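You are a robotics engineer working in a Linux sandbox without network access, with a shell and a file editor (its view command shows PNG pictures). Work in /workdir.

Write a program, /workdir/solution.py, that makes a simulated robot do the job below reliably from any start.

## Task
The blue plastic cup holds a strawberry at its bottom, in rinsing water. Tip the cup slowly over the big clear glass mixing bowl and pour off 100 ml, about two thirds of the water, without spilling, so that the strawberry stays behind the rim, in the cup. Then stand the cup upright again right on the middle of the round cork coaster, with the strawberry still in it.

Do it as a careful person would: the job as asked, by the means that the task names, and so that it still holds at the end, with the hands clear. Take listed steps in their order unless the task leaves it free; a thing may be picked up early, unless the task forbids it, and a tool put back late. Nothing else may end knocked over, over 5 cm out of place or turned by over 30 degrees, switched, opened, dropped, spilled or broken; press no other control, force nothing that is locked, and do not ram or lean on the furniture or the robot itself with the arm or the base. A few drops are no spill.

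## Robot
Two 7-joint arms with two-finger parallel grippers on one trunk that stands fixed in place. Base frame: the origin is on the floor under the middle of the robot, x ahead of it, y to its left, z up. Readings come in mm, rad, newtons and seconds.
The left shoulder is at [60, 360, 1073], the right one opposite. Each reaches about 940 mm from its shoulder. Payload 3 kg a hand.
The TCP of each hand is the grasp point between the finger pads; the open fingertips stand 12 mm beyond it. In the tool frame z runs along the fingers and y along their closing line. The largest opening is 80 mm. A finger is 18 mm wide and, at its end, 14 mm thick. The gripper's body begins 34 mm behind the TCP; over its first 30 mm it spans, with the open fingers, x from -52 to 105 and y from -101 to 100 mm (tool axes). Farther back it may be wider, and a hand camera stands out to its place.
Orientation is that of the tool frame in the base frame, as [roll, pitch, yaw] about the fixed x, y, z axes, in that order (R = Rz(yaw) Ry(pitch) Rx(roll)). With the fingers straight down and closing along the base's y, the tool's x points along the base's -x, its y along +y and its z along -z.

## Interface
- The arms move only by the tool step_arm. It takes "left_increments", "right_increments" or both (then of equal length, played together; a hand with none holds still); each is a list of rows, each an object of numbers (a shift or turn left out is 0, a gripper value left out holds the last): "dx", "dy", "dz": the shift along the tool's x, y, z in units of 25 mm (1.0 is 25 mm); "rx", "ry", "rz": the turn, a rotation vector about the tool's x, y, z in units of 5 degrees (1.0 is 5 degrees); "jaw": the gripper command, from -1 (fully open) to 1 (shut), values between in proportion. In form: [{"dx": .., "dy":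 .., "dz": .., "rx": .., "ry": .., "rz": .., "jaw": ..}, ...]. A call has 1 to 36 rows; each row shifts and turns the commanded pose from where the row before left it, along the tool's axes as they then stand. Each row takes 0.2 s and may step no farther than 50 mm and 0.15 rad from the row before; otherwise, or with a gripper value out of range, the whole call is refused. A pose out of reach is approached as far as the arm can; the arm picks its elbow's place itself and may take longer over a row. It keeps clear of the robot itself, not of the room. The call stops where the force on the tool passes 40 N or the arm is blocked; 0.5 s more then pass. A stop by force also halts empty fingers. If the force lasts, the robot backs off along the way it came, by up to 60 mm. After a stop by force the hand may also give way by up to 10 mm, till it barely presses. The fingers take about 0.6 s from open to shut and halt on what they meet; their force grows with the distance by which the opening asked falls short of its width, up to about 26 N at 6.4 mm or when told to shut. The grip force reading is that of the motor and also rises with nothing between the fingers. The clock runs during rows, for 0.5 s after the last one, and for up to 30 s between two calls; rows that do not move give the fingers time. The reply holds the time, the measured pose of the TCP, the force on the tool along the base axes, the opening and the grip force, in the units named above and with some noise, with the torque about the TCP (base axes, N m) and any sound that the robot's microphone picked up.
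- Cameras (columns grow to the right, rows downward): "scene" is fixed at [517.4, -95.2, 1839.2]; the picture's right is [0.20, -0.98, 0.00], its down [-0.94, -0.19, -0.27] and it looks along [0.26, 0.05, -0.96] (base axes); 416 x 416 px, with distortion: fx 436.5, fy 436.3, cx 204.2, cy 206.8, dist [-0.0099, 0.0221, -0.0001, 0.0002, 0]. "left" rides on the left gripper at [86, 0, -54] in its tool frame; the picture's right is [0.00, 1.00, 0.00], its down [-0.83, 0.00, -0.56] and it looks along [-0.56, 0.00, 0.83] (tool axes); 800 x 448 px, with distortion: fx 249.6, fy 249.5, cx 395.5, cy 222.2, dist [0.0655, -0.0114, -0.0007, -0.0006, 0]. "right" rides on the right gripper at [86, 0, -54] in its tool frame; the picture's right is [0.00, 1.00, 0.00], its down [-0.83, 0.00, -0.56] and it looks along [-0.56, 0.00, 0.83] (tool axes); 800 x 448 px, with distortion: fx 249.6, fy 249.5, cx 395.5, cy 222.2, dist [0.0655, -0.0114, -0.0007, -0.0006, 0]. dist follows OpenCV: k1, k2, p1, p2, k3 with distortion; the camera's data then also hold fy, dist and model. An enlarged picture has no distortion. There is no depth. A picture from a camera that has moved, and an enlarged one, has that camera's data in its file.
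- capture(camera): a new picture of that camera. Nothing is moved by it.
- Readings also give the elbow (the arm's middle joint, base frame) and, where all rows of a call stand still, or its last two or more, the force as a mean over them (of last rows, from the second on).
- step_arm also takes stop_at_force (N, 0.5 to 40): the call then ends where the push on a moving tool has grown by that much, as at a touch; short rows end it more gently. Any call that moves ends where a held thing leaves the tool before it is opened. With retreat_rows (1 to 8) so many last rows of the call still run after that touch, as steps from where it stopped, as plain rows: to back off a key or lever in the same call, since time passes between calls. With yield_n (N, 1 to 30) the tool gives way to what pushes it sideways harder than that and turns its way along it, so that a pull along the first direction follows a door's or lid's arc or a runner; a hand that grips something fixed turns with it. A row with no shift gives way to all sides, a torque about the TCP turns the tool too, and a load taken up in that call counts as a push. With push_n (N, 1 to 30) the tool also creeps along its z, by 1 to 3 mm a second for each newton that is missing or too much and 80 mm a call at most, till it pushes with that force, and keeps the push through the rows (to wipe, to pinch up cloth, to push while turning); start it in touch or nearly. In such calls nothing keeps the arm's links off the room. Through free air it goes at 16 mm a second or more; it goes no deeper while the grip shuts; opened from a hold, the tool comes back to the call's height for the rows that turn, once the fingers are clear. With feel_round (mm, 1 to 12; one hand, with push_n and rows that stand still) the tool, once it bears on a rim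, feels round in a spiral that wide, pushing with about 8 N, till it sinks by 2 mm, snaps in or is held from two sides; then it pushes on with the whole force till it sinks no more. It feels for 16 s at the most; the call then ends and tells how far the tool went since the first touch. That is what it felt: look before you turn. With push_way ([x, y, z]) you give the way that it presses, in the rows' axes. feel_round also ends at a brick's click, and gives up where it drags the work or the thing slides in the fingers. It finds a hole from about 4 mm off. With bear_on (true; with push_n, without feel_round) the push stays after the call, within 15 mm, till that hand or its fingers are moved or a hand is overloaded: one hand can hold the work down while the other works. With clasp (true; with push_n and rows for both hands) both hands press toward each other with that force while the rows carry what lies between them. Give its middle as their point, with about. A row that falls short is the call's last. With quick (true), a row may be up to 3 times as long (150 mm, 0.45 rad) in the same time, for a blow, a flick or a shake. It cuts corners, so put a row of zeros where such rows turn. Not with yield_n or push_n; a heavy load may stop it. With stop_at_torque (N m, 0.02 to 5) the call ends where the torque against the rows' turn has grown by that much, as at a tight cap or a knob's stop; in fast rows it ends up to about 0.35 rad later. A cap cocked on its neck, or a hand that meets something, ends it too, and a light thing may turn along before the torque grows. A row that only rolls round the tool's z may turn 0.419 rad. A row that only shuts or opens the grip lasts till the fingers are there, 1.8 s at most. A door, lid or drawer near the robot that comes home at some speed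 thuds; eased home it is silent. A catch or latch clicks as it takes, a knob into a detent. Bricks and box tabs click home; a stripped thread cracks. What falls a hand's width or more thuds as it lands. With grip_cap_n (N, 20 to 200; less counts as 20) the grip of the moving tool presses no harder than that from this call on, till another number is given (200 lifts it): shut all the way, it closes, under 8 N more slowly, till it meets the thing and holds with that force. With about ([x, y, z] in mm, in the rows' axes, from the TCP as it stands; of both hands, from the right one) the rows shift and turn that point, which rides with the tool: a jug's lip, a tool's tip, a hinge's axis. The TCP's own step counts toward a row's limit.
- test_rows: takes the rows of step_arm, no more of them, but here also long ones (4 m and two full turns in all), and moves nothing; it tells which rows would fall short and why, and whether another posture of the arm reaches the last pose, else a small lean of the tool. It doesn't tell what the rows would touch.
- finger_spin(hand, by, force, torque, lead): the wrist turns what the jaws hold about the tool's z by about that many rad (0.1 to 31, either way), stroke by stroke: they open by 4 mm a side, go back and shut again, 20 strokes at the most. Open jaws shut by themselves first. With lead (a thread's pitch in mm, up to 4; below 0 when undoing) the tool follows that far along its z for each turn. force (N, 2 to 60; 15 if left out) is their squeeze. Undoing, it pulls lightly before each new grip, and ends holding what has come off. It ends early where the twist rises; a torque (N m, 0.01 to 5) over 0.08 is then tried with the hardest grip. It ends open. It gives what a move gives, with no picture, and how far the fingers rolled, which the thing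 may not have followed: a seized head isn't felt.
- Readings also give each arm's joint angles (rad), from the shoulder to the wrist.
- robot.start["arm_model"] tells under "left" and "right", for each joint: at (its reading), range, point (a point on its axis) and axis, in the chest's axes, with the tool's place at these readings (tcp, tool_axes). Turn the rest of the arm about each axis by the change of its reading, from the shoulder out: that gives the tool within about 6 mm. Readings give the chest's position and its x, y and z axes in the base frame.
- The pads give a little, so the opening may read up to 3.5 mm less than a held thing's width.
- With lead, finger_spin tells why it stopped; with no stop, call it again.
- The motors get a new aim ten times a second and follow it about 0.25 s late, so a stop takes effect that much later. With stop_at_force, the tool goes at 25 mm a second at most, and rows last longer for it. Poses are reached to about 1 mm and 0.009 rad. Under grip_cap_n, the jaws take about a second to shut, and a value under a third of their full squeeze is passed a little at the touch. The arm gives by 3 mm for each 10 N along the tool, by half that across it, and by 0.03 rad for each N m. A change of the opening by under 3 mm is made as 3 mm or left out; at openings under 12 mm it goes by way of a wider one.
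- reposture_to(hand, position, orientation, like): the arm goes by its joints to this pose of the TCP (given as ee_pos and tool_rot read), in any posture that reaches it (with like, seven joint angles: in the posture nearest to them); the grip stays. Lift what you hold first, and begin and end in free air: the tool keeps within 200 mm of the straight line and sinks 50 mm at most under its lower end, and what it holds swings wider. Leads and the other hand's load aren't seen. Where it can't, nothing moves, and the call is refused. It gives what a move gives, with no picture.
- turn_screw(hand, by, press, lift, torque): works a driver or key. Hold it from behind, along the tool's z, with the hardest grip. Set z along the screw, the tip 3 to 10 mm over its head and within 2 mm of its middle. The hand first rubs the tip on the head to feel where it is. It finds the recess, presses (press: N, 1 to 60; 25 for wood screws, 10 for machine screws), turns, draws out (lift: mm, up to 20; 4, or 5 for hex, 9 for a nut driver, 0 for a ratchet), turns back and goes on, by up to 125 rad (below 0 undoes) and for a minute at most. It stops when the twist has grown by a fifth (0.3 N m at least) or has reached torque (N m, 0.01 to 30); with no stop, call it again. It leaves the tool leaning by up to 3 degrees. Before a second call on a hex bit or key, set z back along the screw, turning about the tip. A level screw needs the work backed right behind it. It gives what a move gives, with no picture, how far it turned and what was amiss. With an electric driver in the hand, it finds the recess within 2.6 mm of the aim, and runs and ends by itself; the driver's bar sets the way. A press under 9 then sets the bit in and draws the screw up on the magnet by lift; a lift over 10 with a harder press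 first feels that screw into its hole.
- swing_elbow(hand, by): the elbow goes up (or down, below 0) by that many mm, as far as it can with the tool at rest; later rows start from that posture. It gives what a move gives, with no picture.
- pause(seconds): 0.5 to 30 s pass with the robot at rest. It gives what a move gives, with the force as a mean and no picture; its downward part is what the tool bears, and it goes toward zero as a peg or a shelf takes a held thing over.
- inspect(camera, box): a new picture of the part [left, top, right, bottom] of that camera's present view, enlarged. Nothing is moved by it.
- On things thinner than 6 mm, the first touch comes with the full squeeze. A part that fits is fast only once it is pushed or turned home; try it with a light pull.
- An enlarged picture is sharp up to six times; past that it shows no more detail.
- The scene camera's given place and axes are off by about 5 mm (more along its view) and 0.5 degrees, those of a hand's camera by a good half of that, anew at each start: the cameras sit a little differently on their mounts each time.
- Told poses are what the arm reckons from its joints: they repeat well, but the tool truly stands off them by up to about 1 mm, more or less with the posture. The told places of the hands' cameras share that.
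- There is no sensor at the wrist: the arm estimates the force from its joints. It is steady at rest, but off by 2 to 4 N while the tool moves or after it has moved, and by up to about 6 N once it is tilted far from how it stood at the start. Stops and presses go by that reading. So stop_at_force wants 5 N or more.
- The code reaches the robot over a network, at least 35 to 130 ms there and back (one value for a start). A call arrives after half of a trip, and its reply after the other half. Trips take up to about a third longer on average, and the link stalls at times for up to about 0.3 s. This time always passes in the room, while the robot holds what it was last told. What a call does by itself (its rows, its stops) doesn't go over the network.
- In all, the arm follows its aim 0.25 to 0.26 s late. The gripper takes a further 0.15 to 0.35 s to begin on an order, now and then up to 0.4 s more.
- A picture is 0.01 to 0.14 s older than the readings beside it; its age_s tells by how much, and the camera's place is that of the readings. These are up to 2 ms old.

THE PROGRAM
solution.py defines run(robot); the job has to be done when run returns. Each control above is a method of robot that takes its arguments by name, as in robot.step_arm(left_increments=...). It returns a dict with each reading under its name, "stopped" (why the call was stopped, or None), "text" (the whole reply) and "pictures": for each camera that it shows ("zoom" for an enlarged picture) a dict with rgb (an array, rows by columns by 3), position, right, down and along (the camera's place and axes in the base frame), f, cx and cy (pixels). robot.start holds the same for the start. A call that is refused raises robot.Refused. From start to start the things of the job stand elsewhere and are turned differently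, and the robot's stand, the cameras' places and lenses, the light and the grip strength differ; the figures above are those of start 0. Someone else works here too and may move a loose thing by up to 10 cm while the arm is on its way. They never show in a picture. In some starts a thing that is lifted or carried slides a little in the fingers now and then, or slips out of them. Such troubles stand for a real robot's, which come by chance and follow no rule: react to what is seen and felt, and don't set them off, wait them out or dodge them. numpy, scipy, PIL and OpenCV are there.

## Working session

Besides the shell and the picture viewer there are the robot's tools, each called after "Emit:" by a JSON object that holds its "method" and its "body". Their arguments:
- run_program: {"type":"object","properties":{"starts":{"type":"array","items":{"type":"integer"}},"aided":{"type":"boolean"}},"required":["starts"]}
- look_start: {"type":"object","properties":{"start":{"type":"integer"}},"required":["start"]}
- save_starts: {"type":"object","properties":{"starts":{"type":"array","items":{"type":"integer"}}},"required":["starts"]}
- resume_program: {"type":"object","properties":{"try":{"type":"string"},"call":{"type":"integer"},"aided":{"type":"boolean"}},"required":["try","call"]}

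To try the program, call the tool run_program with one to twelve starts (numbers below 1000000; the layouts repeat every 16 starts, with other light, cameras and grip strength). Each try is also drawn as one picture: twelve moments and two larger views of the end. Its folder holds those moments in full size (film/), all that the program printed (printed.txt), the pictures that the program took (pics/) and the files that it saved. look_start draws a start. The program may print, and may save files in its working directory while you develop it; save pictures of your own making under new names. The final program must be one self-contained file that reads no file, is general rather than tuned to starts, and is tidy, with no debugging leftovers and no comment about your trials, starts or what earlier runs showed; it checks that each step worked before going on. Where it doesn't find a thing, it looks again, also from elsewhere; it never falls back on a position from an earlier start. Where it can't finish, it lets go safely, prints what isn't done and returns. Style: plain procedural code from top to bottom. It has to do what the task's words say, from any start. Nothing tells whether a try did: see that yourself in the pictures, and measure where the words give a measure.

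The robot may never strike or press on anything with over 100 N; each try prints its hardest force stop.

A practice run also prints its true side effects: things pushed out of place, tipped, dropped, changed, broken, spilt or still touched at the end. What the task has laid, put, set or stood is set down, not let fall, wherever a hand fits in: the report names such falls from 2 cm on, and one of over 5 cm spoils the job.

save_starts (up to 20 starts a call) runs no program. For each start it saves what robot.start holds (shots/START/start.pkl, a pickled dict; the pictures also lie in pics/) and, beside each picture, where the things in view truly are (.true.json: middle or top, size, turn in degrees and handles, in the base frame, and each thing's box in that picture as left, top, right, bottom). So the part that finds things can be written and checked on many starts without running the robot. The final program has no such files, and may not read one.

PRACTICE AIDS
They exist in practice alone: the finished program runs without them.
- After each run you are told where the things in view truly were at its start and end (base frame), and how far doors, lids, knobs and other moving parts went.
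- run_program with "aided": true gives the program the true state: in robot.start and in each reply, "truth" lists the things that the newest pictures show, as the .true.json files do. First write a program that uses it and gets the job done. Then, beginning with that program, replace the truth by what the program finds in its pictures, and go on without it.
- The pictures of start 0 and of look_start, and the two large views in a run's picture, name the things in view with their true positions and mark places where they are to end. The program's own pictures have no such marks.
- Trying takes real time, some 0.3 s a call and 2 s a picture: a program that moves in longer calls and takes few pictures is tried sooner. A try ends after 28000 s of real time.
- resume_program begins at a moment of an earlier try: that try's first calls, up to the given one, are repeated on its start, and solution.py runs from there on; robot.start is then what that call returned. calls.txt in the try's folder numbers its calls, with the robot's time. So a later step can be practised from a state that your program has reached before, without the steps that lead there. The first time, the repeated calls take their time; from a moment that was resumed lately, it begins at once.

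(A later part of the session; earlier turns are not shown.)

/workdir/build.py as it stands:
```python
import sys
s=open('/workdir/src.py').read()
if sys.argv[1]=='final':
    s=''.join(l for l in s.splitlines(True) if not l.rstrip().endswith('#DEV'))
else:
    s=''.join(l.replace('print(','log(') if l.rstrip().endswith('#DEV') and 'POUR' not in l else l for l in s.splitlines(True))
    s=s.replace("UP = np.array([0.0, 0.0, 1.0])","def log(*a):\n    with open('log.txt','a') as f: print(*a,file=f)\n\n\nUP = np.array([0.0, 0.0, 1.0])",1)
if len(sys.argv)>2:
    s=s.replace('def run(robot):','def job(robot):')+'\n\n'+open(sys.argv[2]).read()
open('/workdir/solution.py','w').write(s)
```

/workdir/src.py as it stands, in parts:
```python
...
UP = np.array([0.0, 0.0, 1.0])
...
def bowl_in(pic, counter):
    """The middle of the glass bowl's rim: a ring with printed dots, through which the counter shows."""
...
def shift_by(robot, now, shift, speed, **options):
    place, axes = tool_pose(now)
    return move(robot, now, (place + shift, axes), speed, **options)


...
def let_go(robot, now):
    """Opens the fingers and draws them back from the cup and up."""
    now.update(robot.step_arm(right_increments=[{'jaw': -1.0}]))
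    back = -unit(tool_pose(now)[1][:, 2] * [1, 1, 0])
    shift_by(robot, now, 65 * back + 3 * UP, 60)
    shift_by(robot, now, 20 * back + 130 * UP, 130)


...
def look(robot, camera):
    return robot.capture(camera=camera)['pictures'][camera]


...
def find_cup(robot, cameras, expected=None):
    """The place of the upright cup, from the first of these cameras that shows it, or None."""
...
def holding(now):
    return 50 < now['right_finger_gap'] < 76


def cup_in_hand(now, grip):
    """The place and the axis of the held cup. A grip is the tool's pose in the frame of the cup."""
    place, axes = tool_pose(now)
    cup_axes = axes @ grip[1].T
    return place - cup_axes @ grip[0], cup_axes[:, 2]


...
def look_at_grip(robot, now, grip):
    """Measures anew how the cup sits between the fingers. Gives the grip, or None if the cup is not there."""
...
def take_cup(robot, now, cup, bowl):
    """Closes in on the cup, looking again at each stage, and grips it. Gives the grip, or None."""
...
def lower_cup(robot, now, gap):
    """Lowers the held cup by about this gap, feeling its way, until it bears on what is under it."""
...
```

Emit:
{"method": "run_program", "body": {"starts": [3101,3102,3103,3104,3105,3106,3107,3108,3109,3110,3111,3112], "aided": false}}

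```text
start 3101: the program ran to its end; ended at 74 s after 76 calls; force stops 0; side effects: none; picture: runs/024_start3101/film.png
truly, at the start (base frame, mm): plastic cup middle [700.0, -140.0, 895.0], turned 180.0 degrees; glass mixing bowl middle [887.0, -39.0, 894.0], turned 88.0 degrees; wooden spatula middle [682.0, 224.0, 864.0], turned -4.0 degrees; wooden spatula middle [698.0, 280.0, 864.0], turned -8.0 degrees; utensil tray middle [710.0, 246.0, 854.0], turned -6.0 degrees; cork coaster middle [700.0, -140.0, 853.0], turned 180.0 degrees; table card stand middle [625.0, -540.0, 891.0], turned 140.0 degrees; class sign middle [799.0, -623.0, 1007.0], turned 140.0 degrees
truly, at the end (base frame, mm): plastic cup middle [700.0, -140.0, 895.0], turned 169.0 degrees; glass mixing bowl middle [887.0, -39.0, 894.0], turned 88.0 degrees; strawberry middle [698.0, -134.0, 870.0], turned 142.0 degrees; cork coaster middle [700.0, -140.0, 853.0], turned 180.0 degrees; wooden spatula middle [682.0, 224.0, 864.0], turned -4.0 degrees; utensil tray middle [710.0, 246.0, 854.0], turned -6.0 degrees; wooden spatula middle [698.0, 280.0, 864.0], turned -8.0 degrees; table card stand middle [625.0, -540.0, 891.0], turned 140.0 degrees; class sign middle [799.0, -623.0, 1007.0], turned 140.0 degrees
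truly, parts that move: top mould drawer slides from 0 (shut) to 240 (open) mm: 0 at the start, 0 to 0 on the way, 0 at the end
Poured 99 ml.

start 3102: the program ran to its end; ended at 117 s after 133 calls; force stops 0; side effects: spilled 10 ml or g; something was spilt; picture: runs/024_start3102/film.png
truly, at the start (base frame, mm): plastic cup middle [700.0, -140.0, 895.0], turned 180.0 degrees; glass mixing bowl middle [903.0, -62.0, 894.0], turned -13.0 degrees; wooden spatula middle [682.0, 224.0, 864.0], turned -4.0 degrees; wooden spatula middle [698.0, 280.0, 864.0], turned -8.0 degrees; utensil tray middle [710.0, 247.0, 854.0], turned -6.0 degrees
truly, at the end (base frame, mm): plastic cup middle [701.0, -140.0, 895.0], turned 168.0 degrees; glass mixing bowl middle [903.0, -62.0, 894.0], turned -13.0 degrees; strawberry middle [699.0, -128.0, 873.0], turned -80.0 degrees; cork coaster middle [701.0, -140.0, 853.0], turned 180.0 degrees; wooden spatula middle [682.0, 224.0, 864.0], turned -4.0 degrees; utensil tray middle [710.0, 247.0, 854.0], turned -6.0 degrees; wooden spatula middle [698.0, 280.0, 864.0], turned -8.0 degrees; table card stand middle [625.0, -540.0, 891.0], turned 140.0 degrees; class sign middle [799.0, -622.0, 1007.0], turned 141.0 degrees
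truly, parts that move: top mould drawer slides from 0 (shut) to 240 (open) mm: 0 at the start, 0 to 0 on the way, 0 at the end
The cup slipped out of the fingers; water may have been spilt.
Poured 100 ml.

start 3103: the program ran to its end; ended at 69 s after 74 calls; force stops 0; side effects: none; picture: runs/024_start3103/film.png
truly, at the start (base frame, mm): plastic cup middle [700.0, -190.0, 895.0], turned 180.0 degrees; glass mixing bowl middle [919.0, -101.0, 894.0], turned -12.0 degrees; wooden spatula middle [682.0, 174.0, 864.0], turned -4.0 degrees; wooden spatula middle [698.0, 230.0, 864.0], turned -8.0 degrees; utensil tray middle [710.0, 197.0, 854.0], turned -6.0 degrees; table card stand middle [625.0, -590.0, 891.0], turned 140.0 degrees; cork coaster middle [700.0, -190.0, 853.0], turned 180.0 degrees
truly, at the end (base frame, mm): plastic cup middle [700.0, -191.0, 895.0], turned 180.0 degrees; glass mixing bowl middle [919.0, -101.0, 894.0], turned -12.0 degrees; strawberry middle [704.0, -186.0, 870.0], turned 175.0 degrees; cork coaster middle [700.0, -190.0, 853.0], turned -180.0 degrees; wooden spatula middle [682.0, 174.0, 864.0], turned -4.0 degrees; utensil tray middle [710.0, 197.0, 854.0], turned -6.0 degrees; wooden spatula middle [698.0, 230.0, 864.0], turned -8.0 degrees; table card stand middle [625.0, -590.0, 891.0], turned 140.0 degrees
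truly, parts that move: top mould drawer slides from 0 (shut) to 240 (open) mm: 0 at the start, 0 to 0 on the way, 0 at the end
Poured 102 ml.

start 3104: the program ran to its end; ended at 83 s after 93 calls; force stops 0; side effects: spilled 5 ml or g; something was spilt; picture: runs/024_start3104/film.png
truly, at the start (base frame, mm): plastic cup middle [700.0, -90.0, 895.0], turned 180.0 degrees; glass mixing bowl middle [907.0, -19.0, 894.0], turned -86.0 degrees; table card stand middle [625.0, -490.0, 891.0], turned 140.0 degrees; wooden spatula middle [682.0, 274.0, 864.0], turned -4.0 degrees; cork coaster middle [700.0, -90.0, 853.0], turned 180.0 degrees
truly, at the end (base frame, mm): plastic cup middle [701.0, -91.0, 895.0], turned 170.0 degrees; glass mixing bowl middle [907.0, -19.0, 894.0], turned -86.0 degrees; strawberry middle [701.0, -83.0, 870.0], turned -46.0 degrees; cork coaster middle [701.0, -90.0, 853.0], turned -180.0 degrees; wooden spatula middle [682.0, 274.0, 864.0], turned -4.0 degrees; utensil tray middle [710.0, 297.0, 854.0], turned -6.0 degrees; wooden spatula middle [698.0, 330.0, 864.0], turned -8.0 degrees; table card stand middle [625.0, -490.0, 891.0], turned 140.0 degrees; class sign middle [799.0, -572.0, 1007.0], turned 141.0 degrees
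The cup slipped out of the fingers; water may have been spilt.
Poured 98 ml.

start 3105: the program ran to its end; ended at 66 s after 73 calls; force stops 0; side effects: none; picture: runs/024_start3105/film.png
truly, at the start (base frame, mm): plastic cup middle [700.0, -140.0, 895.0], turned 180.0 degrees; glass mixing bowl middle [917.0, -33.0, 894.0], turned -15.0 degrees; cork coaster middle [700.0, -140.0, 853.0], turned 180.0 degrees; table card stand middle [625.0, -540.0, 891.0], turned 140.0 degrees; wooden spatula middle [682.0, 224.0, 864.0], turned -4.0 degrees
truly, at the end (base frame, mm): plastic cup middle [700.0, -140.0, 895.0], turned 180.0 degrees; glass mixing bowl middle [917.0, -33.0, 894.0], turned -14.0 degrees; strawberry middle [707.0, -133.0, 870.0], turned -125.0 degrees; cork coaster middle [700.0, -140.0, 853.0], turned -180.0 degrees; wooden spatula middle [682.0, 224.0, 864.0], turned -4.0 degrees; utensil tray middle [710.0, 247.0, 854.0], turned -6.0 degrees; wooden spatula middle [698.0, 280.0, 864.0], turned -8.0 degrees; table card stand middle [625.0, -540.0, 891.0], turned 140.0 degrees; class sign middle [799.0, -622.0, 1007.0], turned 141.0 degrees
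Poured 97 ml.

start 3106: the program ran to its end; ended at 94 s after 111 calls; force stops 0; side effects: none; picture: runs/024_start3106/film.png
truly, at the start (base frame, mm): plastic cup middle [700.0, -190.0, 895.0], turned 180.0 degrees; glass mixing bowl middle [904.0, -97.0, 894.0], turned 91.0 degrees; wooden spatula middle [682.0, 174.0, 864.0], turned -4.0 degrees; wooden spatula middle [698.0, 230.0, 864.0], turned -8.0 degrees
truly, at the end (base frame, mm): plastic cup middle [700.0, -190.0, 895.0], turned -176.0 degrees; glass mixing bowl middle [904.0, -97.0, 894.0], turned 91.0 degrees; strawberry middle [705.0, -192.0, 870.0], turned -174.0 degrees; cork coaster middle [700.0, -190.0, 853.0], turned 180.0 degrees; wooden spatula middle [682.0, 174.0, 864.0], turned -4.0 degrees; utensil tray middle [710.0, 197.0, 854.0], turned -6.0 degrees; wooden spatula middle [698.0, 230.0, 864.0], turned -8.0 degrees; table card stand middle [625.0, -590.0, 891.0], turned 140.0 degrees
truly, parts that move: top mould drawer slides from 0 (shut) to 240 (open) mm: 0 at the start, 0 to 0 on the way, 0 at the end
Poured 100 ml.

start 3107: the program ran to its end; ended at 72 s after 75 calls; force stops 0; side effects: none; picture: runs/024_start3107/film.png
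truly, at the start (base frame, mm): plastic cup middle [700.0, -90.0, 895.0], turned 180.0 degrees; glass mixing bowl middle [919.0, -30.0, 894.0], turned -8.0 degrees; wooden spatula middle [682.0, 274.0, 864.0], turned -4.0 degrees; table card stand middle [625.0, -490.0, 891.0], turned 140.0 degrees; wooden spatula middle [698.0, 330.0, 864.0], turned -8.0 degrees; utensil tray middle [710.0, 297.0, 854.0], turned -6.0 degrees; class sign middle [799.0, -572.0, 1007.0], turned 141.0 degrees; cork coaster middle [700.0, -90.0, 853.0], turned 180.0 degrees
truly, at the end (base frame, mm): plastic cup middle [700.0, -90.0, 895.0], turned 174.0 degrees; glass mixing bowl middle [919.0, -30.0, 894.0], turned -8.0 degrees; cork coaster middle [700.0, -90.0, 853.0], turned -180.0 degrees; wooden spatula middle [682.0, 274.0, 864.0], turned -4.0 degrees; utensil tray middle [710.0, 297.0, 854.0], turned -6.0 degrees; wooden spatula middle [698.0, 330.0, 864.0], turned -8.0 degrees; table card stand middle [625.0, -490.0, 891.0], turned 140.0 degrees; class sign middle [799.0, -572.0, 1007.0], turned 141.0 degrees
truly, parts that move: top mould drawer slides from 0 (shut) to 240 (open) mm: 0 at the start, 0 to 0 on the way, 0 at the end
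Poured 97 ml.

start 3108: the program ran to its end; ended at 74 s after 74 calls; force stops 0; side effects: none; picture: runs/024_start3108/film.png
truly, at the start (base frame, mm): plastic cup middle [700.0, -140.0, 895.0], turned 180.0 degrees; glass mixing bowl middle [915.0, -76.0, 894.0], turned -116.0 degrees; wooden spatula middle [682.0, 224.0, 864.0], turned -4.0 degrees; wooden spatula middle [698.0, 280.0, 864.0], turned -8.0 degrees; utensil tray middle [710.0, 247.0, 854.0], turned -6.0 degrees; table card stand middle [625.0, -540.0, 891.0], turned 140.0 degrees; cork coaster middle [700.0, -140.0, 853.0], turned 180.0 degrees
truly, at the end (base frame, mm): plastic cup middle [700.0, -140.0, 895.0], turned -180.0 degrees; glass mixing bowl middle [915.0, -76.0, 894.0], turned -116.0 degrees; cork coaster middle [700.0, -140.0, 853.0], turned 180.0 degrees; wooden spatula middle [682.0, 224.0, 864.0], turned -4.0 degrees; utensil tray middle [710.0, 247.0, 854.0], turned -6.0 degrees; wooden spatula middle [698.0, 280.0, 864.0], turned -8.0 degrees; table card stand middle [625.0, -540.0, 891.0], turned 140.0 degrees; class sign middle [799.0, -622.0, 1007.0], turned 141.0 degrees
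Poured 97 ml.

start 3109: the program ran to its end; ended at 67 s after 74 calls; force stops 0; side effects: none; picture: runs/024_start3109/film.png
truly, at the start (base frame, mm): plastic cup middle [700.0, -190.0, 895.0], turned 180.0 degrees; glass mixing bowl middle [907.0, -124.0, 894.0], turned 70.0 degrees; table card stand middle [625.0, -590.0, 891.0], turned 140.0 degrees; cork coaster middle [700.0, -190.0, 853.0], turned 180.0 degrees; wooden spatula middle [682.0, 174.0, 864.0], turned -4.0 degrees
truly, at the end (base frame, mm): plastic cup middle [701.0, -191.0, 895.0], turned -180.0 degrees; glass mixing bowl middle [907.0, -124.0, 894.0], turned 70.0 degrees; strawberry middle [705.0, -184.0, 870.0], turned -105.0 degrees; cork coaster middle [700.0, -190.0, 853.0], turned 180.0 degrees; wooden spatula middle [682.0, 174.0, 864.0], turned -4.0 degrees; utensil tray middle [710.0, 197.0, 854.0], turned -6.0 degrees; wooden spatula middle [698.0, 230.0, 864.0], turned -8.0 degrees; table card stand middle [625.0, -590.0, 891.0], turned 140.0 degrees
truly, parts that move: middle hob power key slides from 0 (shut) to 2 (open) mm: -0 at the start, -0 to -0 on the way, -0 at the end
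Poured 99 ml.

start 3110: the program ran to its end; ended at 68 s after 74 calls; force stops 0; side effects: none; picture: runs/024_start3110/film.png
truly, at the start (base frame, mm): plastic cup middle [700.0, -140.0, 895.0], turned 180.0 degrees; glass mixing bowl middle [919.0, -59.0, 894.0], turned 104.0 degrees; table card stand middle [625.0, -540.0, 891.0], turned 140.0 degrees; wooden spatula middle [682.0, 224.0, 864.0], turned -4.0 degrees
truly, at the end (base frame, mm): plastic cup middle [700.0, -141.0, 895.0], turned 180.0 degrees; glass mixing bowl middle [919.0, -59.0, 894.0], turned 104.0 degrees; strawberry middle [704.0, -136.0, 870.0], turned -178.0 degrees; cork coaster middle [700.0, -140.0, 853.0], turned 180.0 degrees; wooden spatula middle [682.0, 224.0, 864.0], turned -4.0 degrees; utensil tray middle [710.0, 247.0, 854.0], turned -6.0 degrees; wooden spatula middle [698.0, 280.0, 864.0], turned -8.0 degrees; table card stand middle [625.0, -540.0, 891.0], turned 140.0 degrees; class sign middle [799.0, -622.0, 1007.0], turned 141.0 degrees
Poured 99 ml.

start 3111: the program ran to its end; ended at 71 s after 74 calls; force stops 0; side effects: none; picture: runs/024_start3111/film.png
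truly, at the start (base frame, mm): plastic cup middle [700.0, -140.0, 895.0], turned 180.0 degrees; glass mixing bowl middle [891.0, -55.0, 894.0], turned 83.0 degrees; wooden spatula middle [682.0, 224.0, 864.0], turned -4.0 degrees; wooden spatula middle [698.0, 280.0, 864.0], turned -8.0 degrees; utensil tray middle [710.0, 247.0, 854.0], turned -6.0 degrees; cork coaster middle [700.0, -140.0, 853.0], turned 180.0 degrees
truly, at the end (base frame, mm): plastic cup middle [700.0, -141.0, 895.0], turned 172.0 degrees; glass mixing bowl middle [891.0, -55.0, 894.0], turned 83.0 degrees; strawberry middle [701.0, -134.0, 870.0], turned 145.0 degrees; cork coaster middle [700.0, -140.0, 853.0], turned 180.0 degrees; wooden spatula middle [682.0, 224.0, 864.0], turned -4.0 degrees; utensil tray middle [710.0, 247.0, 854.0], turned -6.0 degrees; wooden spatula middle [698.0, 280.0, 864.0], turned -8.0 degrees; table card stand middle [625.0, -540.0, 891.0], turned 140.0 degrees; class sign middle [799.0, -622.0, 1007.0], turned 141.0 degrees
Poured 101 ml.

start 3112: the program ran to its end; ended at 70 s after 73 calls; force stops 0; side effects: none; picture: runs/024_start3112/film.png
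truly, at the start (base frame, mm): plastic cup middle [700.0, -90.0, 895.0], turned 180.0 degrees; glass mixing bowl middle [911.0, -17.0, 894.0], turned -6.0 degrees; wooden spatula middle [682.0, 274.0, 864.0], turned -4.0 degrees; wooden spatula middle [698.0, 330.0, 864.0], turned -8.0 degrees; utensil tray middle [710.0, 296.0, 854.0], turned -6.0 degrees; table card stand middle [625.0, -490.0, 891.0], turned 140.0 degrees
truly, at the end (base frame, mm): plastic cup middle [700.0, -92.0, 895.0], turned 180.0 degrees; glass mixing bowl middle [911.0, -17.0, 894.0], turned -6.0 degrees; strawberry middle [705.0, -88.0, 870.0], turned -152.0 degrees; cork coaster middle [700.0, -90.0, 853.0], turned 180.0 degrees; wooden spatula middle [682.0, 274.0, 864.0], turned -4.0 degrees; utensil tray middle [710.0, 296.0, 854.0], turned -6.0 degrees; wooden spatula middle [698.0, 330.0, 864.0], turned -8.0 degrees; table card stand middle [625.0, -490.0, 891.0], turned 140.0 degrees; class sign middle [799.0, -573.0, 1007.0], turned 140.0 degrees
truly, parts that move: top mould drawer slides from 0 (shut) to 240 (open) mm: 0 at the start, 0 to 0 on the way, 0 at the end
Poured 99 ml.
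```

```bash
cd /workdir && for s in 3102 3104 3106; do echo == $s; awk '{printf "%s:%s:%s ", $1,$2,substr($4,1,4)}' runs/024_start$s/calls.txt; echo; done; ls runs/024_start3102/film runs/024_start3102/pics | tr '\n' ' ' | sed 's/[0-9a-z_]*\.json//g'; cat mont.py
```

```text
== 3102
1:0.1:capt 2:0.2:insp 3:0.3:capt 4:4.2:step 5:4.2:capt 6:4.4:insp 7:4.5:capt 8:4.8:test 9:11.0:step 10:11.1:capt 11:12.9:step 12:13.0:capt 13:13.1:capt 14:14.3:step 15:14.4:capt 16:16.4:step 17:16.5:capt 18:17.9:step 19:20.5:step 20:20.6:capt 21:21.8:step 22:21.9:capt 23:22.1:capt 24:22.1:capt 25:22.4:capt 26:22.7:insp 27:22.8:test 28:24.0:step 29:24.1:capt 30:25.9:step 31:26.0:capt 32:27.3:step 33:27.3:capt 34:27.5:capt 35:27.8:insp 36:29.0:step 37:31.8:step 38:32.9:paus 39:33.0:capt 40:33.3:insp 41:34.5:step 42:36.3:step 43:38.1:step 44:38.2:capt 45:38.3:insp 46:38.4:capt 47:38.7:test 48:39.9:step 49:39.9:capt 50:41.8:step 51:41.9:capt 52:42.0:capt 53:43.2:step 54:43.2:capt 55:45.3:step 56:45.4:capt 57:46.8:step 58:48.9:step 59:50.0:paus 60:51.6:step 61:53.4:step 62:55.2:step 63:55.3:capt 64:55.4:insp 65:55.5:capt 66:55.8:test 67:57.2:step 68:57.2:capt 69:59.1:step 70:59.1:capt 71:59.2:capt 72:60.5:step 73:60.6:capt 74:62.7:step 75:62.7:capt 76:64.2:step 77:66.8:step 78:66.8:capt 79:67.0:capt 80:67.2:test 81:70.8:step 82:70.9:capt 83:71.0:capt 84:71.3:test 85:71.4:capt 86:71.5:insp 87:72.7:paus 88:72.8:insp 89:74.0:step 90:76.8:step 91:77.0:capt 92:77.1:capt 93:81.7:step 94:81.8:capt 95:81.9:capt 96:85.3:step 97:85.4:capt 98:85.5:capt 99:87.1:step 100:88.9:step 101:89.0:capt 102:89.1:capt 103:90.9:paus 104:96.3:step 105:97.8:paus 106:97.9:capt 107:98.1:capt 108:98.1:insp 109:99.4:paus 110:99.5:insp 111:99.6:capt 112:99.7:capt 113:100.0:capt 114:100.3:insp 115:100.4:test 116:104.0:step 117:104.1:capt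 118:106.0:step 119:106.0:capt 120:106.2:capt 121:106.5:insp 122:107.7:step 123:110.5:step 124:111.6:paus 125:111.7:capt 126:112.0:insp 127:113.2:step 128:115.0:step 129:116.8:step 130:116.9:capt 131:117.0:insp 132:117.1:capt 133:117.4:insp 
== 3104
1:0.1:capt 2:0.1:insp 3:0.2:capt 4:4.0:step 5:4.0:capt 6:4.1:insp 7:4.1:capt 8:4.4:test 9:10.3:step 10:10.4:capt 11:12.2:step 12:12.2:capt 13:12.3:capt 14:13.5:step 15:13.5:capt 16:15.5:step 17:15.6:capt 18:17.0:step 19:18.9:step 20:19.9:paus 21:21.7:step 22:23.4:step 23:25.2:step 24:25.2:capt 25:25.3:insp 26:25.4:capt 27:25.7:test 28:27.1:step 29:27.1:capt 30:28.9:step 31:28.9:capt 32:29.0:capt 33:30.2:step 34:30.2:capt 35:32.2:step 36:32.3:capt 37:33.7:step 38:36.1:step 39:36.1:capt 40:36.2:capt 41:36.5:test 42:40.0:step 43:40.0:capt 44:40.1:capt 45:40.4:test 46:40.5:capt 47:40.5:insp 48:41.7:paus 49:41.8:insp 50:43.0:step 51:45.5:step 52:45.6:capt 53:45.7:capt 54:50.3:step 55:50.3:capt 56:50.4:capt 57:54.0:step 58:54.0:capt 59:54.1:capt 60:56.1:step 61:56.2:capt 62:56.3:capt 63:58.0:paus 64:63.3:step 65:64.9:paus 66:64.9:capt 67:65.0:capt 68:65.1:insp 69:66.3:paus 70:66.3:insp 71:66.4:capt 72:66.5:capt 73:66.8:capt 74:67.0:insp 75:67.1:test 76:70.6:step 77:70.7:capt 78:72.5:step 79:72.5:capt 80:72.6:capt 81:72.9:insp 82:74.1:step 83:76.4:step 84:77.4:paus 85:77.5:capt 86:77.7:insp 87:78.9:step 88:80.6:step 89:82.4:step 90:82.4:capt 91:82.5:insp 92:82.6:capt 93:82.9:insp 
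== 3106
1:0.1:capt 2:0.1:insp 3:0.2:capt 4:4.0:step 5:4.1:capt 6:4.2:insp 7:4.2:capt 8:4.5:test 9:10.6:step 10:10.7:capt 11:12.5:step 12:12.5:capt 13:12.6:capt 14:14.0:step 15:14.1:capt 16:16.1:step 17:16.1:capt 18:17.8:step 19:20.4:step 20:20.4:capt 21:20.5:capt 22:20.9:test 23:24.6:step 24:24.7:capt 25:24.8:capt 26:25.0:test 27:25.1:capt 28:25.2:insp 29:26.4:paus 30:26.4:insp 31:27.7:step 32:30.0:step 33:30.1:capt 34:30.2:capt 35:35.0:step 36:35.0:capt 37:35.1:capt 38:38.7:step 39:38.9:capt 40:39.0:capt 41:41.0:step 42:41.0:capt 43:41.2:capt 44:43.0:paus 45:47.9:step 46:49.5:paus 47:49.5:capt 48:49.6:capt 49:49.7:insp 50:50.9:paus 51:51.0:insp 52:51.1:capt 53:51.1:capt 54:51.4:capt 55:51.6:insp 56:51.7:test 57:55.5:step 58:55.5:capt 59:57.3:step 60:57.4:capt 61:57.5:capt 62:57.8:insp 63:59.0:step 64:61.6:step 65:62.7:paus 66:62.8:capt 67:63.1:insp 68:64.1:step 69:65.8:step 70:67.6:step 71:67.6:capt 72:67.7:insp 73:67.8:capt 74:68.0:insp 75:68.1:capt 76:68.4:test 77:69.5:step 78:69.6:capt 79:71.4:step 80:71.4:capt 81:71.5:capt 82:72.7:step 83:72.7:capt 84:74.7:step 85:74.8:capt 86:76.5:step 87:79.0:step 88:79.1:capt 89:79.2:capt 90:79.2:capt 91:79.5:capt 92:79.7:insp 93:79.8:test 94:81.0:step 95:81.0:capt 96:82.8:step 97:82.9:capt 98:83.0:capt 99:83.2:insp 100:84.4:step 101:87.1:step 102:88.2:paus 103:88.4:capt 104:88.6:insp 105:89.8:step 106:91.6:step 107:93.3:step 108:93.4:capt 109:93.5:insp 110:93.5:capt 111:93.8:insp 
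runs/024_start3102/film: 00_0s.png 01_0s.png 02_16s.png 03_27s.png 04_38s.png 05_49s.png 06_55s.png 07_67s.png 08_82s.png 09_96s.png 10_111s.png 11_117s.png  runs/024_start3102/pics:  000_left.png  000_right.png  000_scene.png  001_scene.png  002_zoom.png  003_scene.png  005_left.png  006_zoom.png  007_left.png  011_right.png  013_right.png  014_right.png  016_right.png  019_right.png  022_right.png  025_right.png  026_right.png  027_left.png  028_left.png  029_zoom.png  032_right.png  034_right.png  037_right.png  038_left.png  039_zoom.png  044_left.png  045_zoom.png  050_left.png  051_zoom.png  052_left.png  055_right.png  057_right.png  058_right.png  061_right.png  063_right.png  072_left.png  073_zoom.png  074_left.png  077_right.png  079_right.png  080_right.png  083_right.png  085_right.png  089_right.png  090_left.png  093_right.png  094_left.png  096_right.png  097_zoom.png  100_zoom.png  103_right.png  104_left.png  107_right.png  108_left.png  110_right.png  111_left.png  115_right.png  116_left.png  121_right.png  122_right.png  123_zoom.png  125_zoom.png  126_right.png  127_left.png  128_left.png  129_zoom.png  133_right.png  135_right.png  136_left.png  137_zoom.png  142_left.png  143_zoom.png  148_left.png  149_zoom.png  150_left.png  151_zoom.png import sys, cv2, numpy as np
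def mont(files, out, cols, h=448):
    ims=[cv2.imread(f) if isinstance(f,str) else f for f in files]
    ims=[cv2.resize(i,(int(i.shape[1]*h/i.shape[0]),h),interpolation=cv2.INTER_AREA if i.shape[0]>h else cv2.INTER_CUBIC) for i in ims]
    rows=[np.hstack(ims[k:k+cols]) for k in range(0,len(ims),cols)]
    W=max(r.shape[1] for r in rows)
    cv2.imwrite(out,np.vstack([np.pad(r,((0,0),(0,W-r.shape[1]),(0,0))) for r in rows]))
if __name__=='__main__':
    mont(sys.argv[4:],sys.argv[1],int(sys.argv[2]),int(sys.argv[3]))
```

View /workdir/runs/024_start3102/film.png

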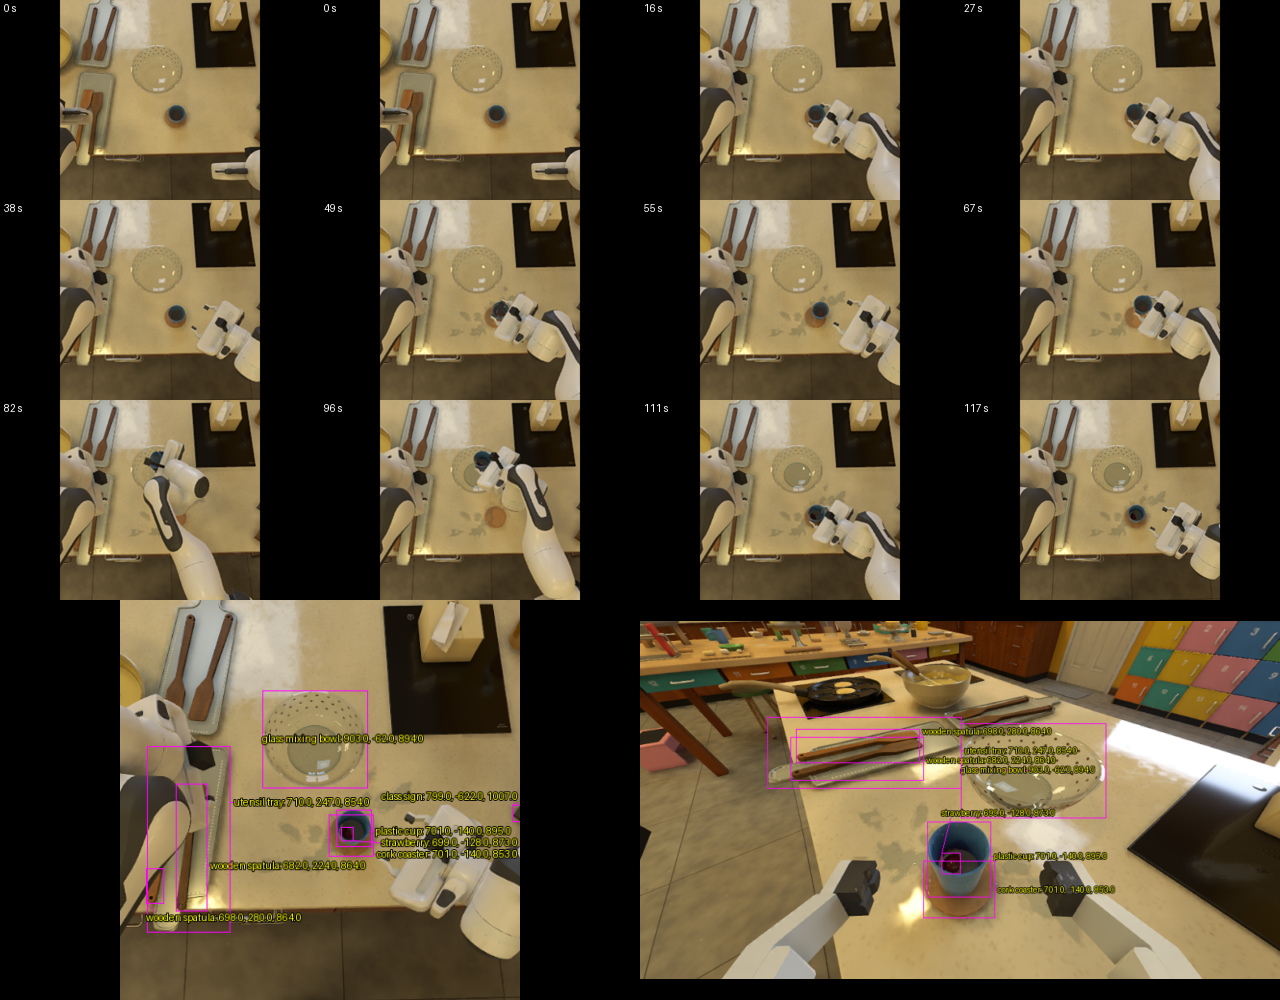

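```bash
cd /workdir && cat tools_common.py | head -30; cat runs/024_start3102/pics/022_right.json | head -c 700; echo; python3 mont.py m.png 2 336 runs/024_start3102/pics/{019,022,025,037}_right.png
```

```text
import pickle, json, numpy as np, cv2
def load(s):
    return pickle.load(open(f'shots/{s}/start.pkl','rb'))
def truth(s):
    T={}
    for c in ['scene','left','right']:
        for t in json.load(open(f'shots/{s}/pics/000_{c}.true.json'))['things']:
            T[(t['name'],tuple(t['centre']))]=t
    return list(T.values())
def rd(path):
    d=json.load(open(path+'.json'))
    for k in ('position','right','down','along','dist'):
        if k in d: d[k]=np.array(d[k],float)
    d['rgb']=cv2.imread(path+'.png')[:,:,::-1].copy()
    return d
{"position": [673.7, -181.2, 1105.1], "right": [0.8194, -0.5732, -0.0019], "down": [-0.377, -0.5364, -0.7551], "along": [0.4319, 0.6194, -0.6556], "f": 249.6, "cx": 395.5, "cy": 222.2, "fy": 249.5, "dist": [0.0655, -0.0114, -0.0007, -0.0006, 0], "model": "radial", "age_s": 0.028}
```

View /workdir/m.png

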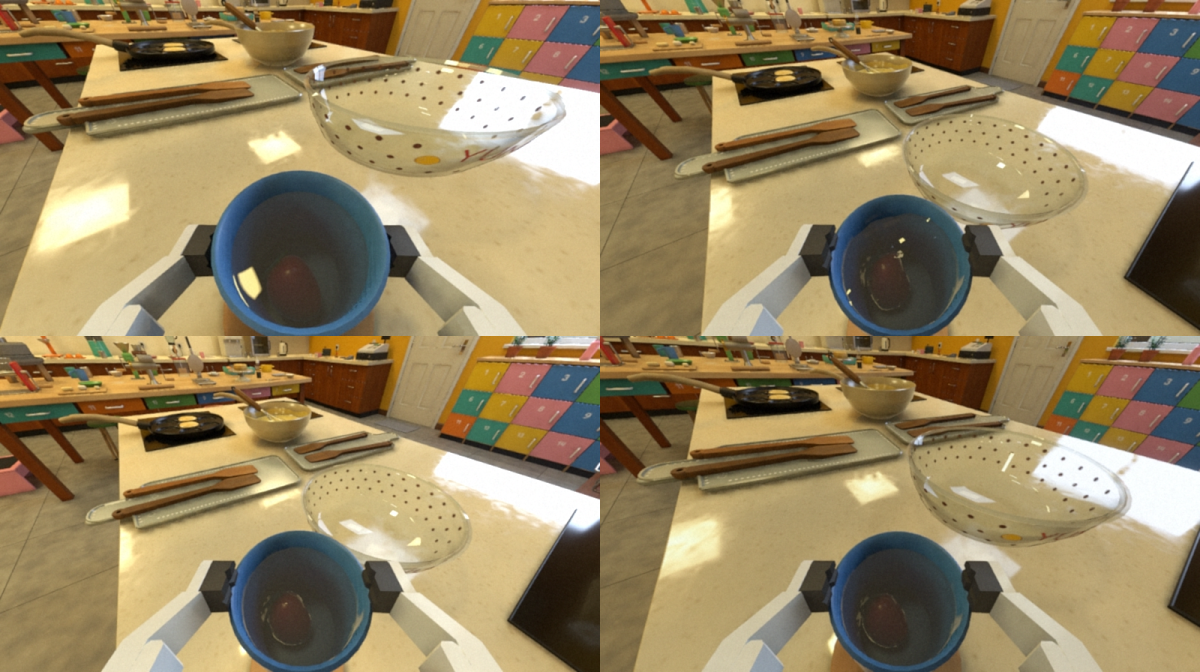

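```bash
cd /workdir && cat e1.py | head -50; for r in 009 010 011 012 013 014 015; do echo "== $r"; grep -hE "^GRASP_DIP|^ *GRASP_|^DIP|^CAP|^EXP|grip_cap_n=" runs/${r}_start4/solution.py | cut -c1-140; sed -n '/^def run/,$p' runs/${r}_start4/solution.py | head -4 | cut -c1-140; grep -hE "shut|left the tool|   grip" runs/${r}_start4/printed.txt runs/${r}_start4/log.txt 2>/dev/null | head -5 | cut -c1-190; done
```

```text
def run(robot):
    now = dict(robot.start)
    grip = np.array([-7.7, 4.8, -14.1]), tool_axes(0.0, GRASP_DIP)
    now.update(robot.pause(seconds=0.5))
    grip = look_at_grip(robot, now, grip)
    heading = np.arctan2(*tool_pose(now)[1][1::-1, 2])
    for k in range(5):
        cup = cup_in_hand(now, grip)[0]
        grip = np.array([-4.0, 3.3, -20]), tool_axes(0.0, np.radians(4))
        move(robot, now, upright_pose(grip, cup, heading), 10, 0.1)
        now.update(robot.step_arm(right_increments=[{'jaw': 1.0}], grip_cap_n=200))
        print('shut', now['right_finger_gap'], now['right_gripper_force'])
        grip = look_at_grip(robot, now, grip) or grip
        for way in ([0, 0, 105], [150, 0, 0], [-150, 0, 0], [0, 0, -103]):
            shift_by(robot, now, np.array(way, float), 70)
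            if not holding(now):
                return
        grip = look_at_grip(robot, now, grip) or grip
        lower_cup(robot, now, 2)
        now.update(robot.step_arm(right_increments=[{'jaw': -1.0}]))
        grip = look_at_grip(robot, now, grip) or grip
== 009
GRASP_DIP, GRASP_SHORT, GRASP_DOWN = np.radians(12), 7.0, 19.0
        now.update(robot.step_arm(right_increments=[{'jaw': 1.0}], grip_cap_n=30))
def run(robot):
    now = dict(robot.start)

    # Find the cup, and have the left hand's camera watch it and the bowl.
   grip [ -7.7   4.8 -14.1] [ 0.3  0.1 -0.1] 0.99 lean 0.3
   shut 68.3 22.8
  t 20.2 right [ 695.1 -146.2 1018.5] [ 0.2 -0.5 -0.6] [0.098, 0.29, 0.093, 2.1, 2.058, 0.874, 0.653] 48.6 [-1.3, 0.1, 0.0] stopped in row 11 (right hand): the held thing left the tool; the 
   grip [ -7.7   4.2 -14.4] [ 0.  -0.2 -0. ] 1.0 lean 0.3
   shut 65.8 23.3
== 010
GRASP_DIP, GRASP_SHORT, GRASP_DOWN = np.radians(12), 7.0, 19.0
        now.update(robot.step_arm(right_increments=[{'jaw': 1.0}], grip_cap_n=30))
    now.update(robot.step_arm(right_increments=[{'jaw': 1.0}], grip_cap_n=30))
def run(robot):
    now = dict(robot.start)
    grip = np.array([-7.7, 4.8, -14.1]), tool_axes(0.0, GRASP_DIP)
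    now.update(robot.pause(seconds=0.5))
   grip [ -7.8   4.3 -14. ] [ 0.3  0.1 -0.1] 0.99 lean 0.4
shut 68.2 22.8
   grip [ -8.1   3.2 -14. ] [ 0.5  0.1 -0.1] 1.0 lean 0.5
   grip [ -7.9   3.2 -14.6] [ 0.4 -0.  -0.1] 1.0 lean 0.5
   grip [ -7.9   2.9 -14. ] [ 0.4 -0.  -0.1] 1.0 lean 0.5
== 011
GRASP_DIP, GRASP_SHORT, GRASP_DOWN = np.radians(12), 7.0, 19.0
        now.update(robot.step_arm(right_increments=[{'jaw': 1.0}], grip_cap_n=30))
    now.update(robot.step_arm(right_increments=[{'jaw': 1.0}], grip_cap_n=200))
def run(robot):
    now = dict(robot.start)
    grip = np.array([-7.7, 4.8, -14.1]), tool_axes(0.0, GRASP_DIP)
    now.update(robot.pause(seconds=0.5))
   grip [ -7.7   4.3 -13.8] [ 0.3  0.1 -0.1] 1.0 lean 0.4
   grip [ -3.3   3.5 -21.3] [ 0.3 -8.6 -0. ] 0.92 lean 0.6
shut 67.5 22.8
   grip [ -3.5   3.6 -19.5] [ 0.3 -8.1 -0. ] 0.91 lean 0.3
   grip [ -3.3   3.4 -19.5] [ 0.2 -8.6 -0. ] 0.94 lean 0.4
== 012
GRASP_DIP, GRASP_SHORT, GRASP_DOWN = np.radians(12), 7.0, 19.0
        now.update(robot.step_arm(right_increments=[{'jaw': 1.0}], grip_cap_n=30))
    now.update(robot.step_arm(right_increments=[{'jaw': 1.0}], grip_cap_n=200))
def run(robot):
    now = dict(robot.start)
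    grip = np.array([-7.7, 4.8, -14.1]), tool_axes(0.0, GRASP_DIP)
    now.update(robot.pause(seconds=0.5))
   grip [ -7.7   4.3 -13.8] [ 0.3  0.1 -0.1] 1.0 lean 0.4
   grip [ -7.5   3.6 -14.8] [ 0.5 -0.3 -0.1] 0.98 lean 0.4
shut 68.3 23.2
   grip [ -7.5   3.6 -15. ] [ 0.4 -0.4 -0.1] 1.0 lean 0.4
   grip [ -7.4   3.6 -14.7] [ 0.5 -0.5 -0.1] 0.99 lean 0.5
== 013
GRASP_DIP, GRASP_SHORT, GRASP_DOWN = np.radians(12), 7.0, 19.0
        now.update(robot.step_arm(right_increments=[{'jaw': 1.0}], grip_cap_n=30))
    now.update(robot.step_arm(right_increments=[{'jaw': 1.0}], grip_cap_n=30))
def run(robot):
    now = dict(robot.start)
    grip = np.array([-7.7, 4.8, -14.1]), tool_axes(0.0, GRASP_DIP)
    now.update(robot.pause(seconds=0.5))
   grip [ -7.7   4.3 -13.8] [ 0.3  0.1 -0.1] 1.0 lean 0.4
   grip [ -4.    3.5 -14.3] [ 0.3 -8.5 -0. ] 0.9 lean 0.4
shut 68.6 23.2
   grip [ -4.    3.7 -14.2] [ 0.4 -8.3 -0.1] 0.92 lean 0.4
  t 22.7 right [ 698.1 -142.3  967.1] [ -0.1   0.3 -60.6] [0.058, 0.435, 0.105, 2.094, 2.187, 1.073, 0.464] 1.0 [-0.1, 1.6, -1.3] stopped in row 6 (right hand): the held thing left the tool;
== 014
GRASP_DIP, GRASP_SHORT, GRASP_DOWN = np.radians(12), 7.0, 19.0
        now.update(robot.step_arm(right_increments=[{'jaw': 1.0}], grip_cap_n=30))
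    now.update(robot.step_arm(right_increments=[{'jaw': 1.0}], grip_cap_n=30))
def run(robot):
    now = dict(robot.start)
    grip = np.array([-7.7, 4.8, -14.1]), tool_axes(0.0, GRASP_DIP)
    now.update(robot.pause(seconds=0.5))
   grip [ -7.7   4.3 -13.8] [ 0.3  0.1 -0.1] 1.0 lean 0.4
   grip [ -8.2   4.  -20.3] [-0.1 -8.7  0. ] 0.81 lean 0.6
shut 67.0 23.2
   grip [ -8.2   3.5 -20.5] [ 0.1 -8.4 -0. ] 0.83 lean 0.4
   grip [ -8.4   3.3 -20. ] [-0.1 -8.4  0. ] 0.92 lean 0.3
== 015
GRASP_DIP, GRASP_SHORT, GRASP_DOWN = np.radians(12), 7.0, 19.0
        now.update(robot.step_arm(right_increments=[{'jaw': 1.0}], grip_cap_n=30))
        now.update(robot.step_arm(right_increments=[{'jaw': 1.0}], grip_cap_n=200))
def run(robot):
    now = dict(robot.start)
    grip = np.array([-7.7, 4.8, -14.1]), tool_axes(0.0, GRASP_DIP)
    now.update(robot.pause(seconds=0.5))
   grip [ -7.7   4.3 -13.8] [ 0.3  0.1 -0.1] 1.0 lean 0.4
shut 67.3 23.5
   grip [ -3.8   3.5 -20.9] [ 0.3 -8.3 -0. ] 0.87 lean 0.3
   grip [ -4.3   3.4 -20.8] [ 0.3 -8.4 -0. ] 0.9 lean 0.4
   grip [ -3.9   3.7 -20.7] [ 0.3 -8.6 -0. ] 0.91 lean 0.4
```

```bash
cd /workdir && cat > h_deep.py <<'E'
GRASP_DIP, GRASP_SHORT, GRASP_DOWN = np.radians(7), 7.0, 30.0


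def run(robot):
    now = dict(robot.start)
    cup = find_cup(robot, ['scene'])
    bowl = bowl_in(look(robot, 'scene'), 850.0)
    for k in range(4):
        fresh = None
        for _ in range(3):
            fresh = take_cup(robot, now, cup, bowl)
            if fresh is not None:
                break
            cup = find_cup(robot, ['right', 'scene'], cup)
        if fresh is None:
            print('no grip')
            return
        cup = cup_in_hand(now, fresh)[0]
        z0 = now['right_ee_pos'][2]
        shift_by(robot, now, 97 * UP, 50)
        if holding(now):
            grip = look_at_grip(robot, now, fresh)
            print(k, 'held', z0, fresh[0].round(1), None if grip is None else grip[0].round(1), now['right_finger_gap'])
            shift_by(robot, now, -(75 if grip is None else 85 + fresh[0][2] - grip[0][2]) * UP, 70)
            lower_cup(robot, now, 12)
        else:
            print(k, 'SLIPPED', z0, now['right_ee_pos'][2] - z0)
        let_go(robot, now)
        cup = find_cup(robot, ['right', 'scene'], cup)
        if cup is None:
            return
E
python3 build.py dev h_deep.py
```

```text
(no output)
```

Emit:
{"method": "run_program", "body": {"starts": [2002,2010,3102,3104], "aided": true}}

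```text
start 2002: the program ran to its end; ended at 89 s after 83 calls; force stops 0; side effects: spilled 5 ml or g; something was spilt; picture: runs/025_start2002/film.png
truly, at the start (base frame, mm): plastic cup middle [700.0, -190.0, 895.0], turned 180.0 degrees; glass mixing bowl middle [904.0, -97.0, 894.0], turned 91.0 degrees; cork coaster middle [700.0, -190.0, 853.0], turned 180.0 degrees; wooden spatula middle [682.0, 174.0, 864.0], turned -4.0 degrees
truly, at the end (base frame, mm): plastic cup middle [713.0, -195.0, 895.0], turned -178.0 degrees; glass mixing bowl middle [904.0, -97.0, 894.0], turned 91.0 degrees; cork coaster middle [700.0, -190.0, 853.0], turned 180.0 degrees; table card stand middle [625.0, -590.0, 891.0], turned 140.0 degrees; class sign middle [799.0, -672.0, 1007.0], turned 141.0 degrees; wooden spatula middle [682.0, 174.0, 864.0], turned -4.0 degrees
truly, parts that move: top mould drawer slides from 0 (shut) to 240 (open) mm: 0 at the start, 0 to 0 on the way, 0 at the end
0 held 904.8 [ -5.4  -2.  -31.1] [-10.6  -1.2  -9.7] 66.9
1 SLIPPED 906.3 94.70000000000005
2 held 905.4 [ -5.7  -2.5 -30.3] [ -5.6  -1.8 -30.5] 66.9
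3 held 905.1 [ -4.8  -2.5 -30.9] [ -4.8  -1.7 -15. ] 69.9

start 2010: the program ran to its end; ended at 96 s after 84 calls; force stops 0; side effects: none; picture: runs/025_start2010/film.png
truly, at the start (base frame, mm): plastic cup middle [700.0, -140.0, 895.0], turned 180.0 degrees; glass mixing bowl middle [910.0, -34.0, 894.0], turned -8.0 degrees; cork coaster middle [700.0, -140.0, 853.0], turned 180.0 degrees; table card stand middle [625.0, -540.0, 891.0], turned 140.0 degrees; wooden spatula middle [682.0, 224.0, 864.0], turned -4.0 degrees
truly, at the end (base frame, mm): plastic cup middle [702.0, -138.0, 895.0], turned 168.0 degrees; glass mixing bowl middle [910.0, -34.0, 894.0], turned -8.0 degrees; cork coaster middle [700.0, -140.0, 853.0], turned 180.0 degrees; table card stand middle [625.0, -540.0, 891.0], turned 140.0 degrees; wooden spatula middle [682.0, 224.0, 864.0], turned -4.0 degrees; class sign middle [799.0, -622.0, 1007.0], turned 141.0 degrees
truly, parts that move: top mould drawer slides from 0 (shut) to 240 (open) mm: 0 at the start, 0 to 0 on the way, 0 at the end
0 held 906.6 [ -6.   -2.6 -26. ] [ -6.   -2.2 -26.3] 66.2
1 held 905.8 [ -6.8  -2.2 -26.6] [ -8.6  -2.4 -26.8] 65.1
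2 held 906.1 [ -6.2  -1.8 -26.6] [-10.2  -2.2  -4.8] 66.2
3 held 905.6 [ -6.7  -2.6 -27.1] [ -7.   -2.  -26.9] 62.6

start 3102: the program ran to its end; ended at 92 s after 83 calls; force stops 0; side effects: none; picture: runs/025_start3102/film.png
truly, at the start (base frame, mm): plastic cup middle [700.0, -140.0, 895.0], turned 180.0 degrees; glass mixing bowl middle [903.0, -62.0, 894.0], turned -13.0 degrees; wooden spatula middle [682.0, 224.0, 864.0], turned -4.0 degrees; wooden spatula middle [698.0, 280.0, 864.0], turned -8.0 degrees; utensil tray middle [710.0, 247.0, 854.0], turned -6.0 degrees
truly, at the end (base frame, mm): plastic cup middle [702.0, -140.0, 895.0], turned 178.0 degrees; glass mixing bowl middle [903.0, -62.0, 894.0], turned -13.0 degrees; cork coaster middle [700.0, -140.0, 853.0], turned 180.0 degrees; wooden spatula middle [682.0, 224.0, 864.0], turned -4.0 degrees; wooden spatula middle [698.0, 280.0, 864.0], turned -8.0 degrees; utensil tray middle [710.0, 247.0, 854.0], turned -6.0 degrees; class sign middle [799.0, -622.0, 1007.0], turned 141.0 degrees
truly, parts that move: top mould drawer slides from 0 (shut) to 240 (open) mm: 0 at the start, 0 to 0 on the way, 0 at the end
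0 held 907.3 [ -3.1   1.1 -32.2] [ -2.9   2.1 -32.4] 66.1
1 held 908.0 [ -3.7   1.3 -31.4] [ -3.5   2.2 -32.2] 66.0
2 held 907.4 [ -3.8   2.3 -32.1] [ -4.1   1.6 -32.1] 65.4
3 held 906.9 [ -3.7   2.4 -32.8] [ -4.1   1.8 -32.7] 65.2

start 3104: the program ran to its end; ended at 91 s after 83 calls; force stops 0; side effects: none; picture: runs/025_start3104/film.png
truly, at the start (base frame, mm): plastic cup middle [700.0, -90.0, 895.0], turned 180.0 degrees; glass mixing bowl middle [907.0, -19.0, 894.0], turned -86.0 degrees; table card stand middle [625.0, -490.0, 891.0], turned 140.0 degrees; wooden spatula middle [682.0, 274.0, 864.0], turned -4.0 degrees; cork coaster middle [700.0, -90.0, 853.0], turned 180.0 degrees
truly, at the end (base frame, mm): plastic cup middle [703.0, -90.0, 895.0], turned 171.0 degrees; glass mixing bowl middle [907.0, -19.0, 894.0], turned -86.0 degrees; cork coaster middle [700.0, -90.0, 853.0], turned -180.0 degrees; table card stand middle [625.0, -490.0, 891.0], turned 140.0 degrees; wooden spatula middle [682.0, 274.0, 864.0], turned -4.0 degrees; class sign middle [799.0, -572.0, 1007.0], turned 141.0 degrees
truly, parts that move: top mould drawer slides from 0 (shut) to 240 (open) mm: 0 at the start, 0 to 0 on the way, 0 at the end
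0 held 905.2 [ -3.7   0.8 -32.6] [ -6.1   0.4 -32.9] 62.4
1 held 905.6 [ -4.5  -0.6 -32.2] [ -5.    0.8 -32.3] 62.4
2 held 905.8 [ -4.1   0.1 -32. ] [ -4.5   0.4 -32.2] 62.4
3 held 905.5 [ -4.2  -0.1 -32.1] [ -4.3   0.6 -32.3] 62.4
```

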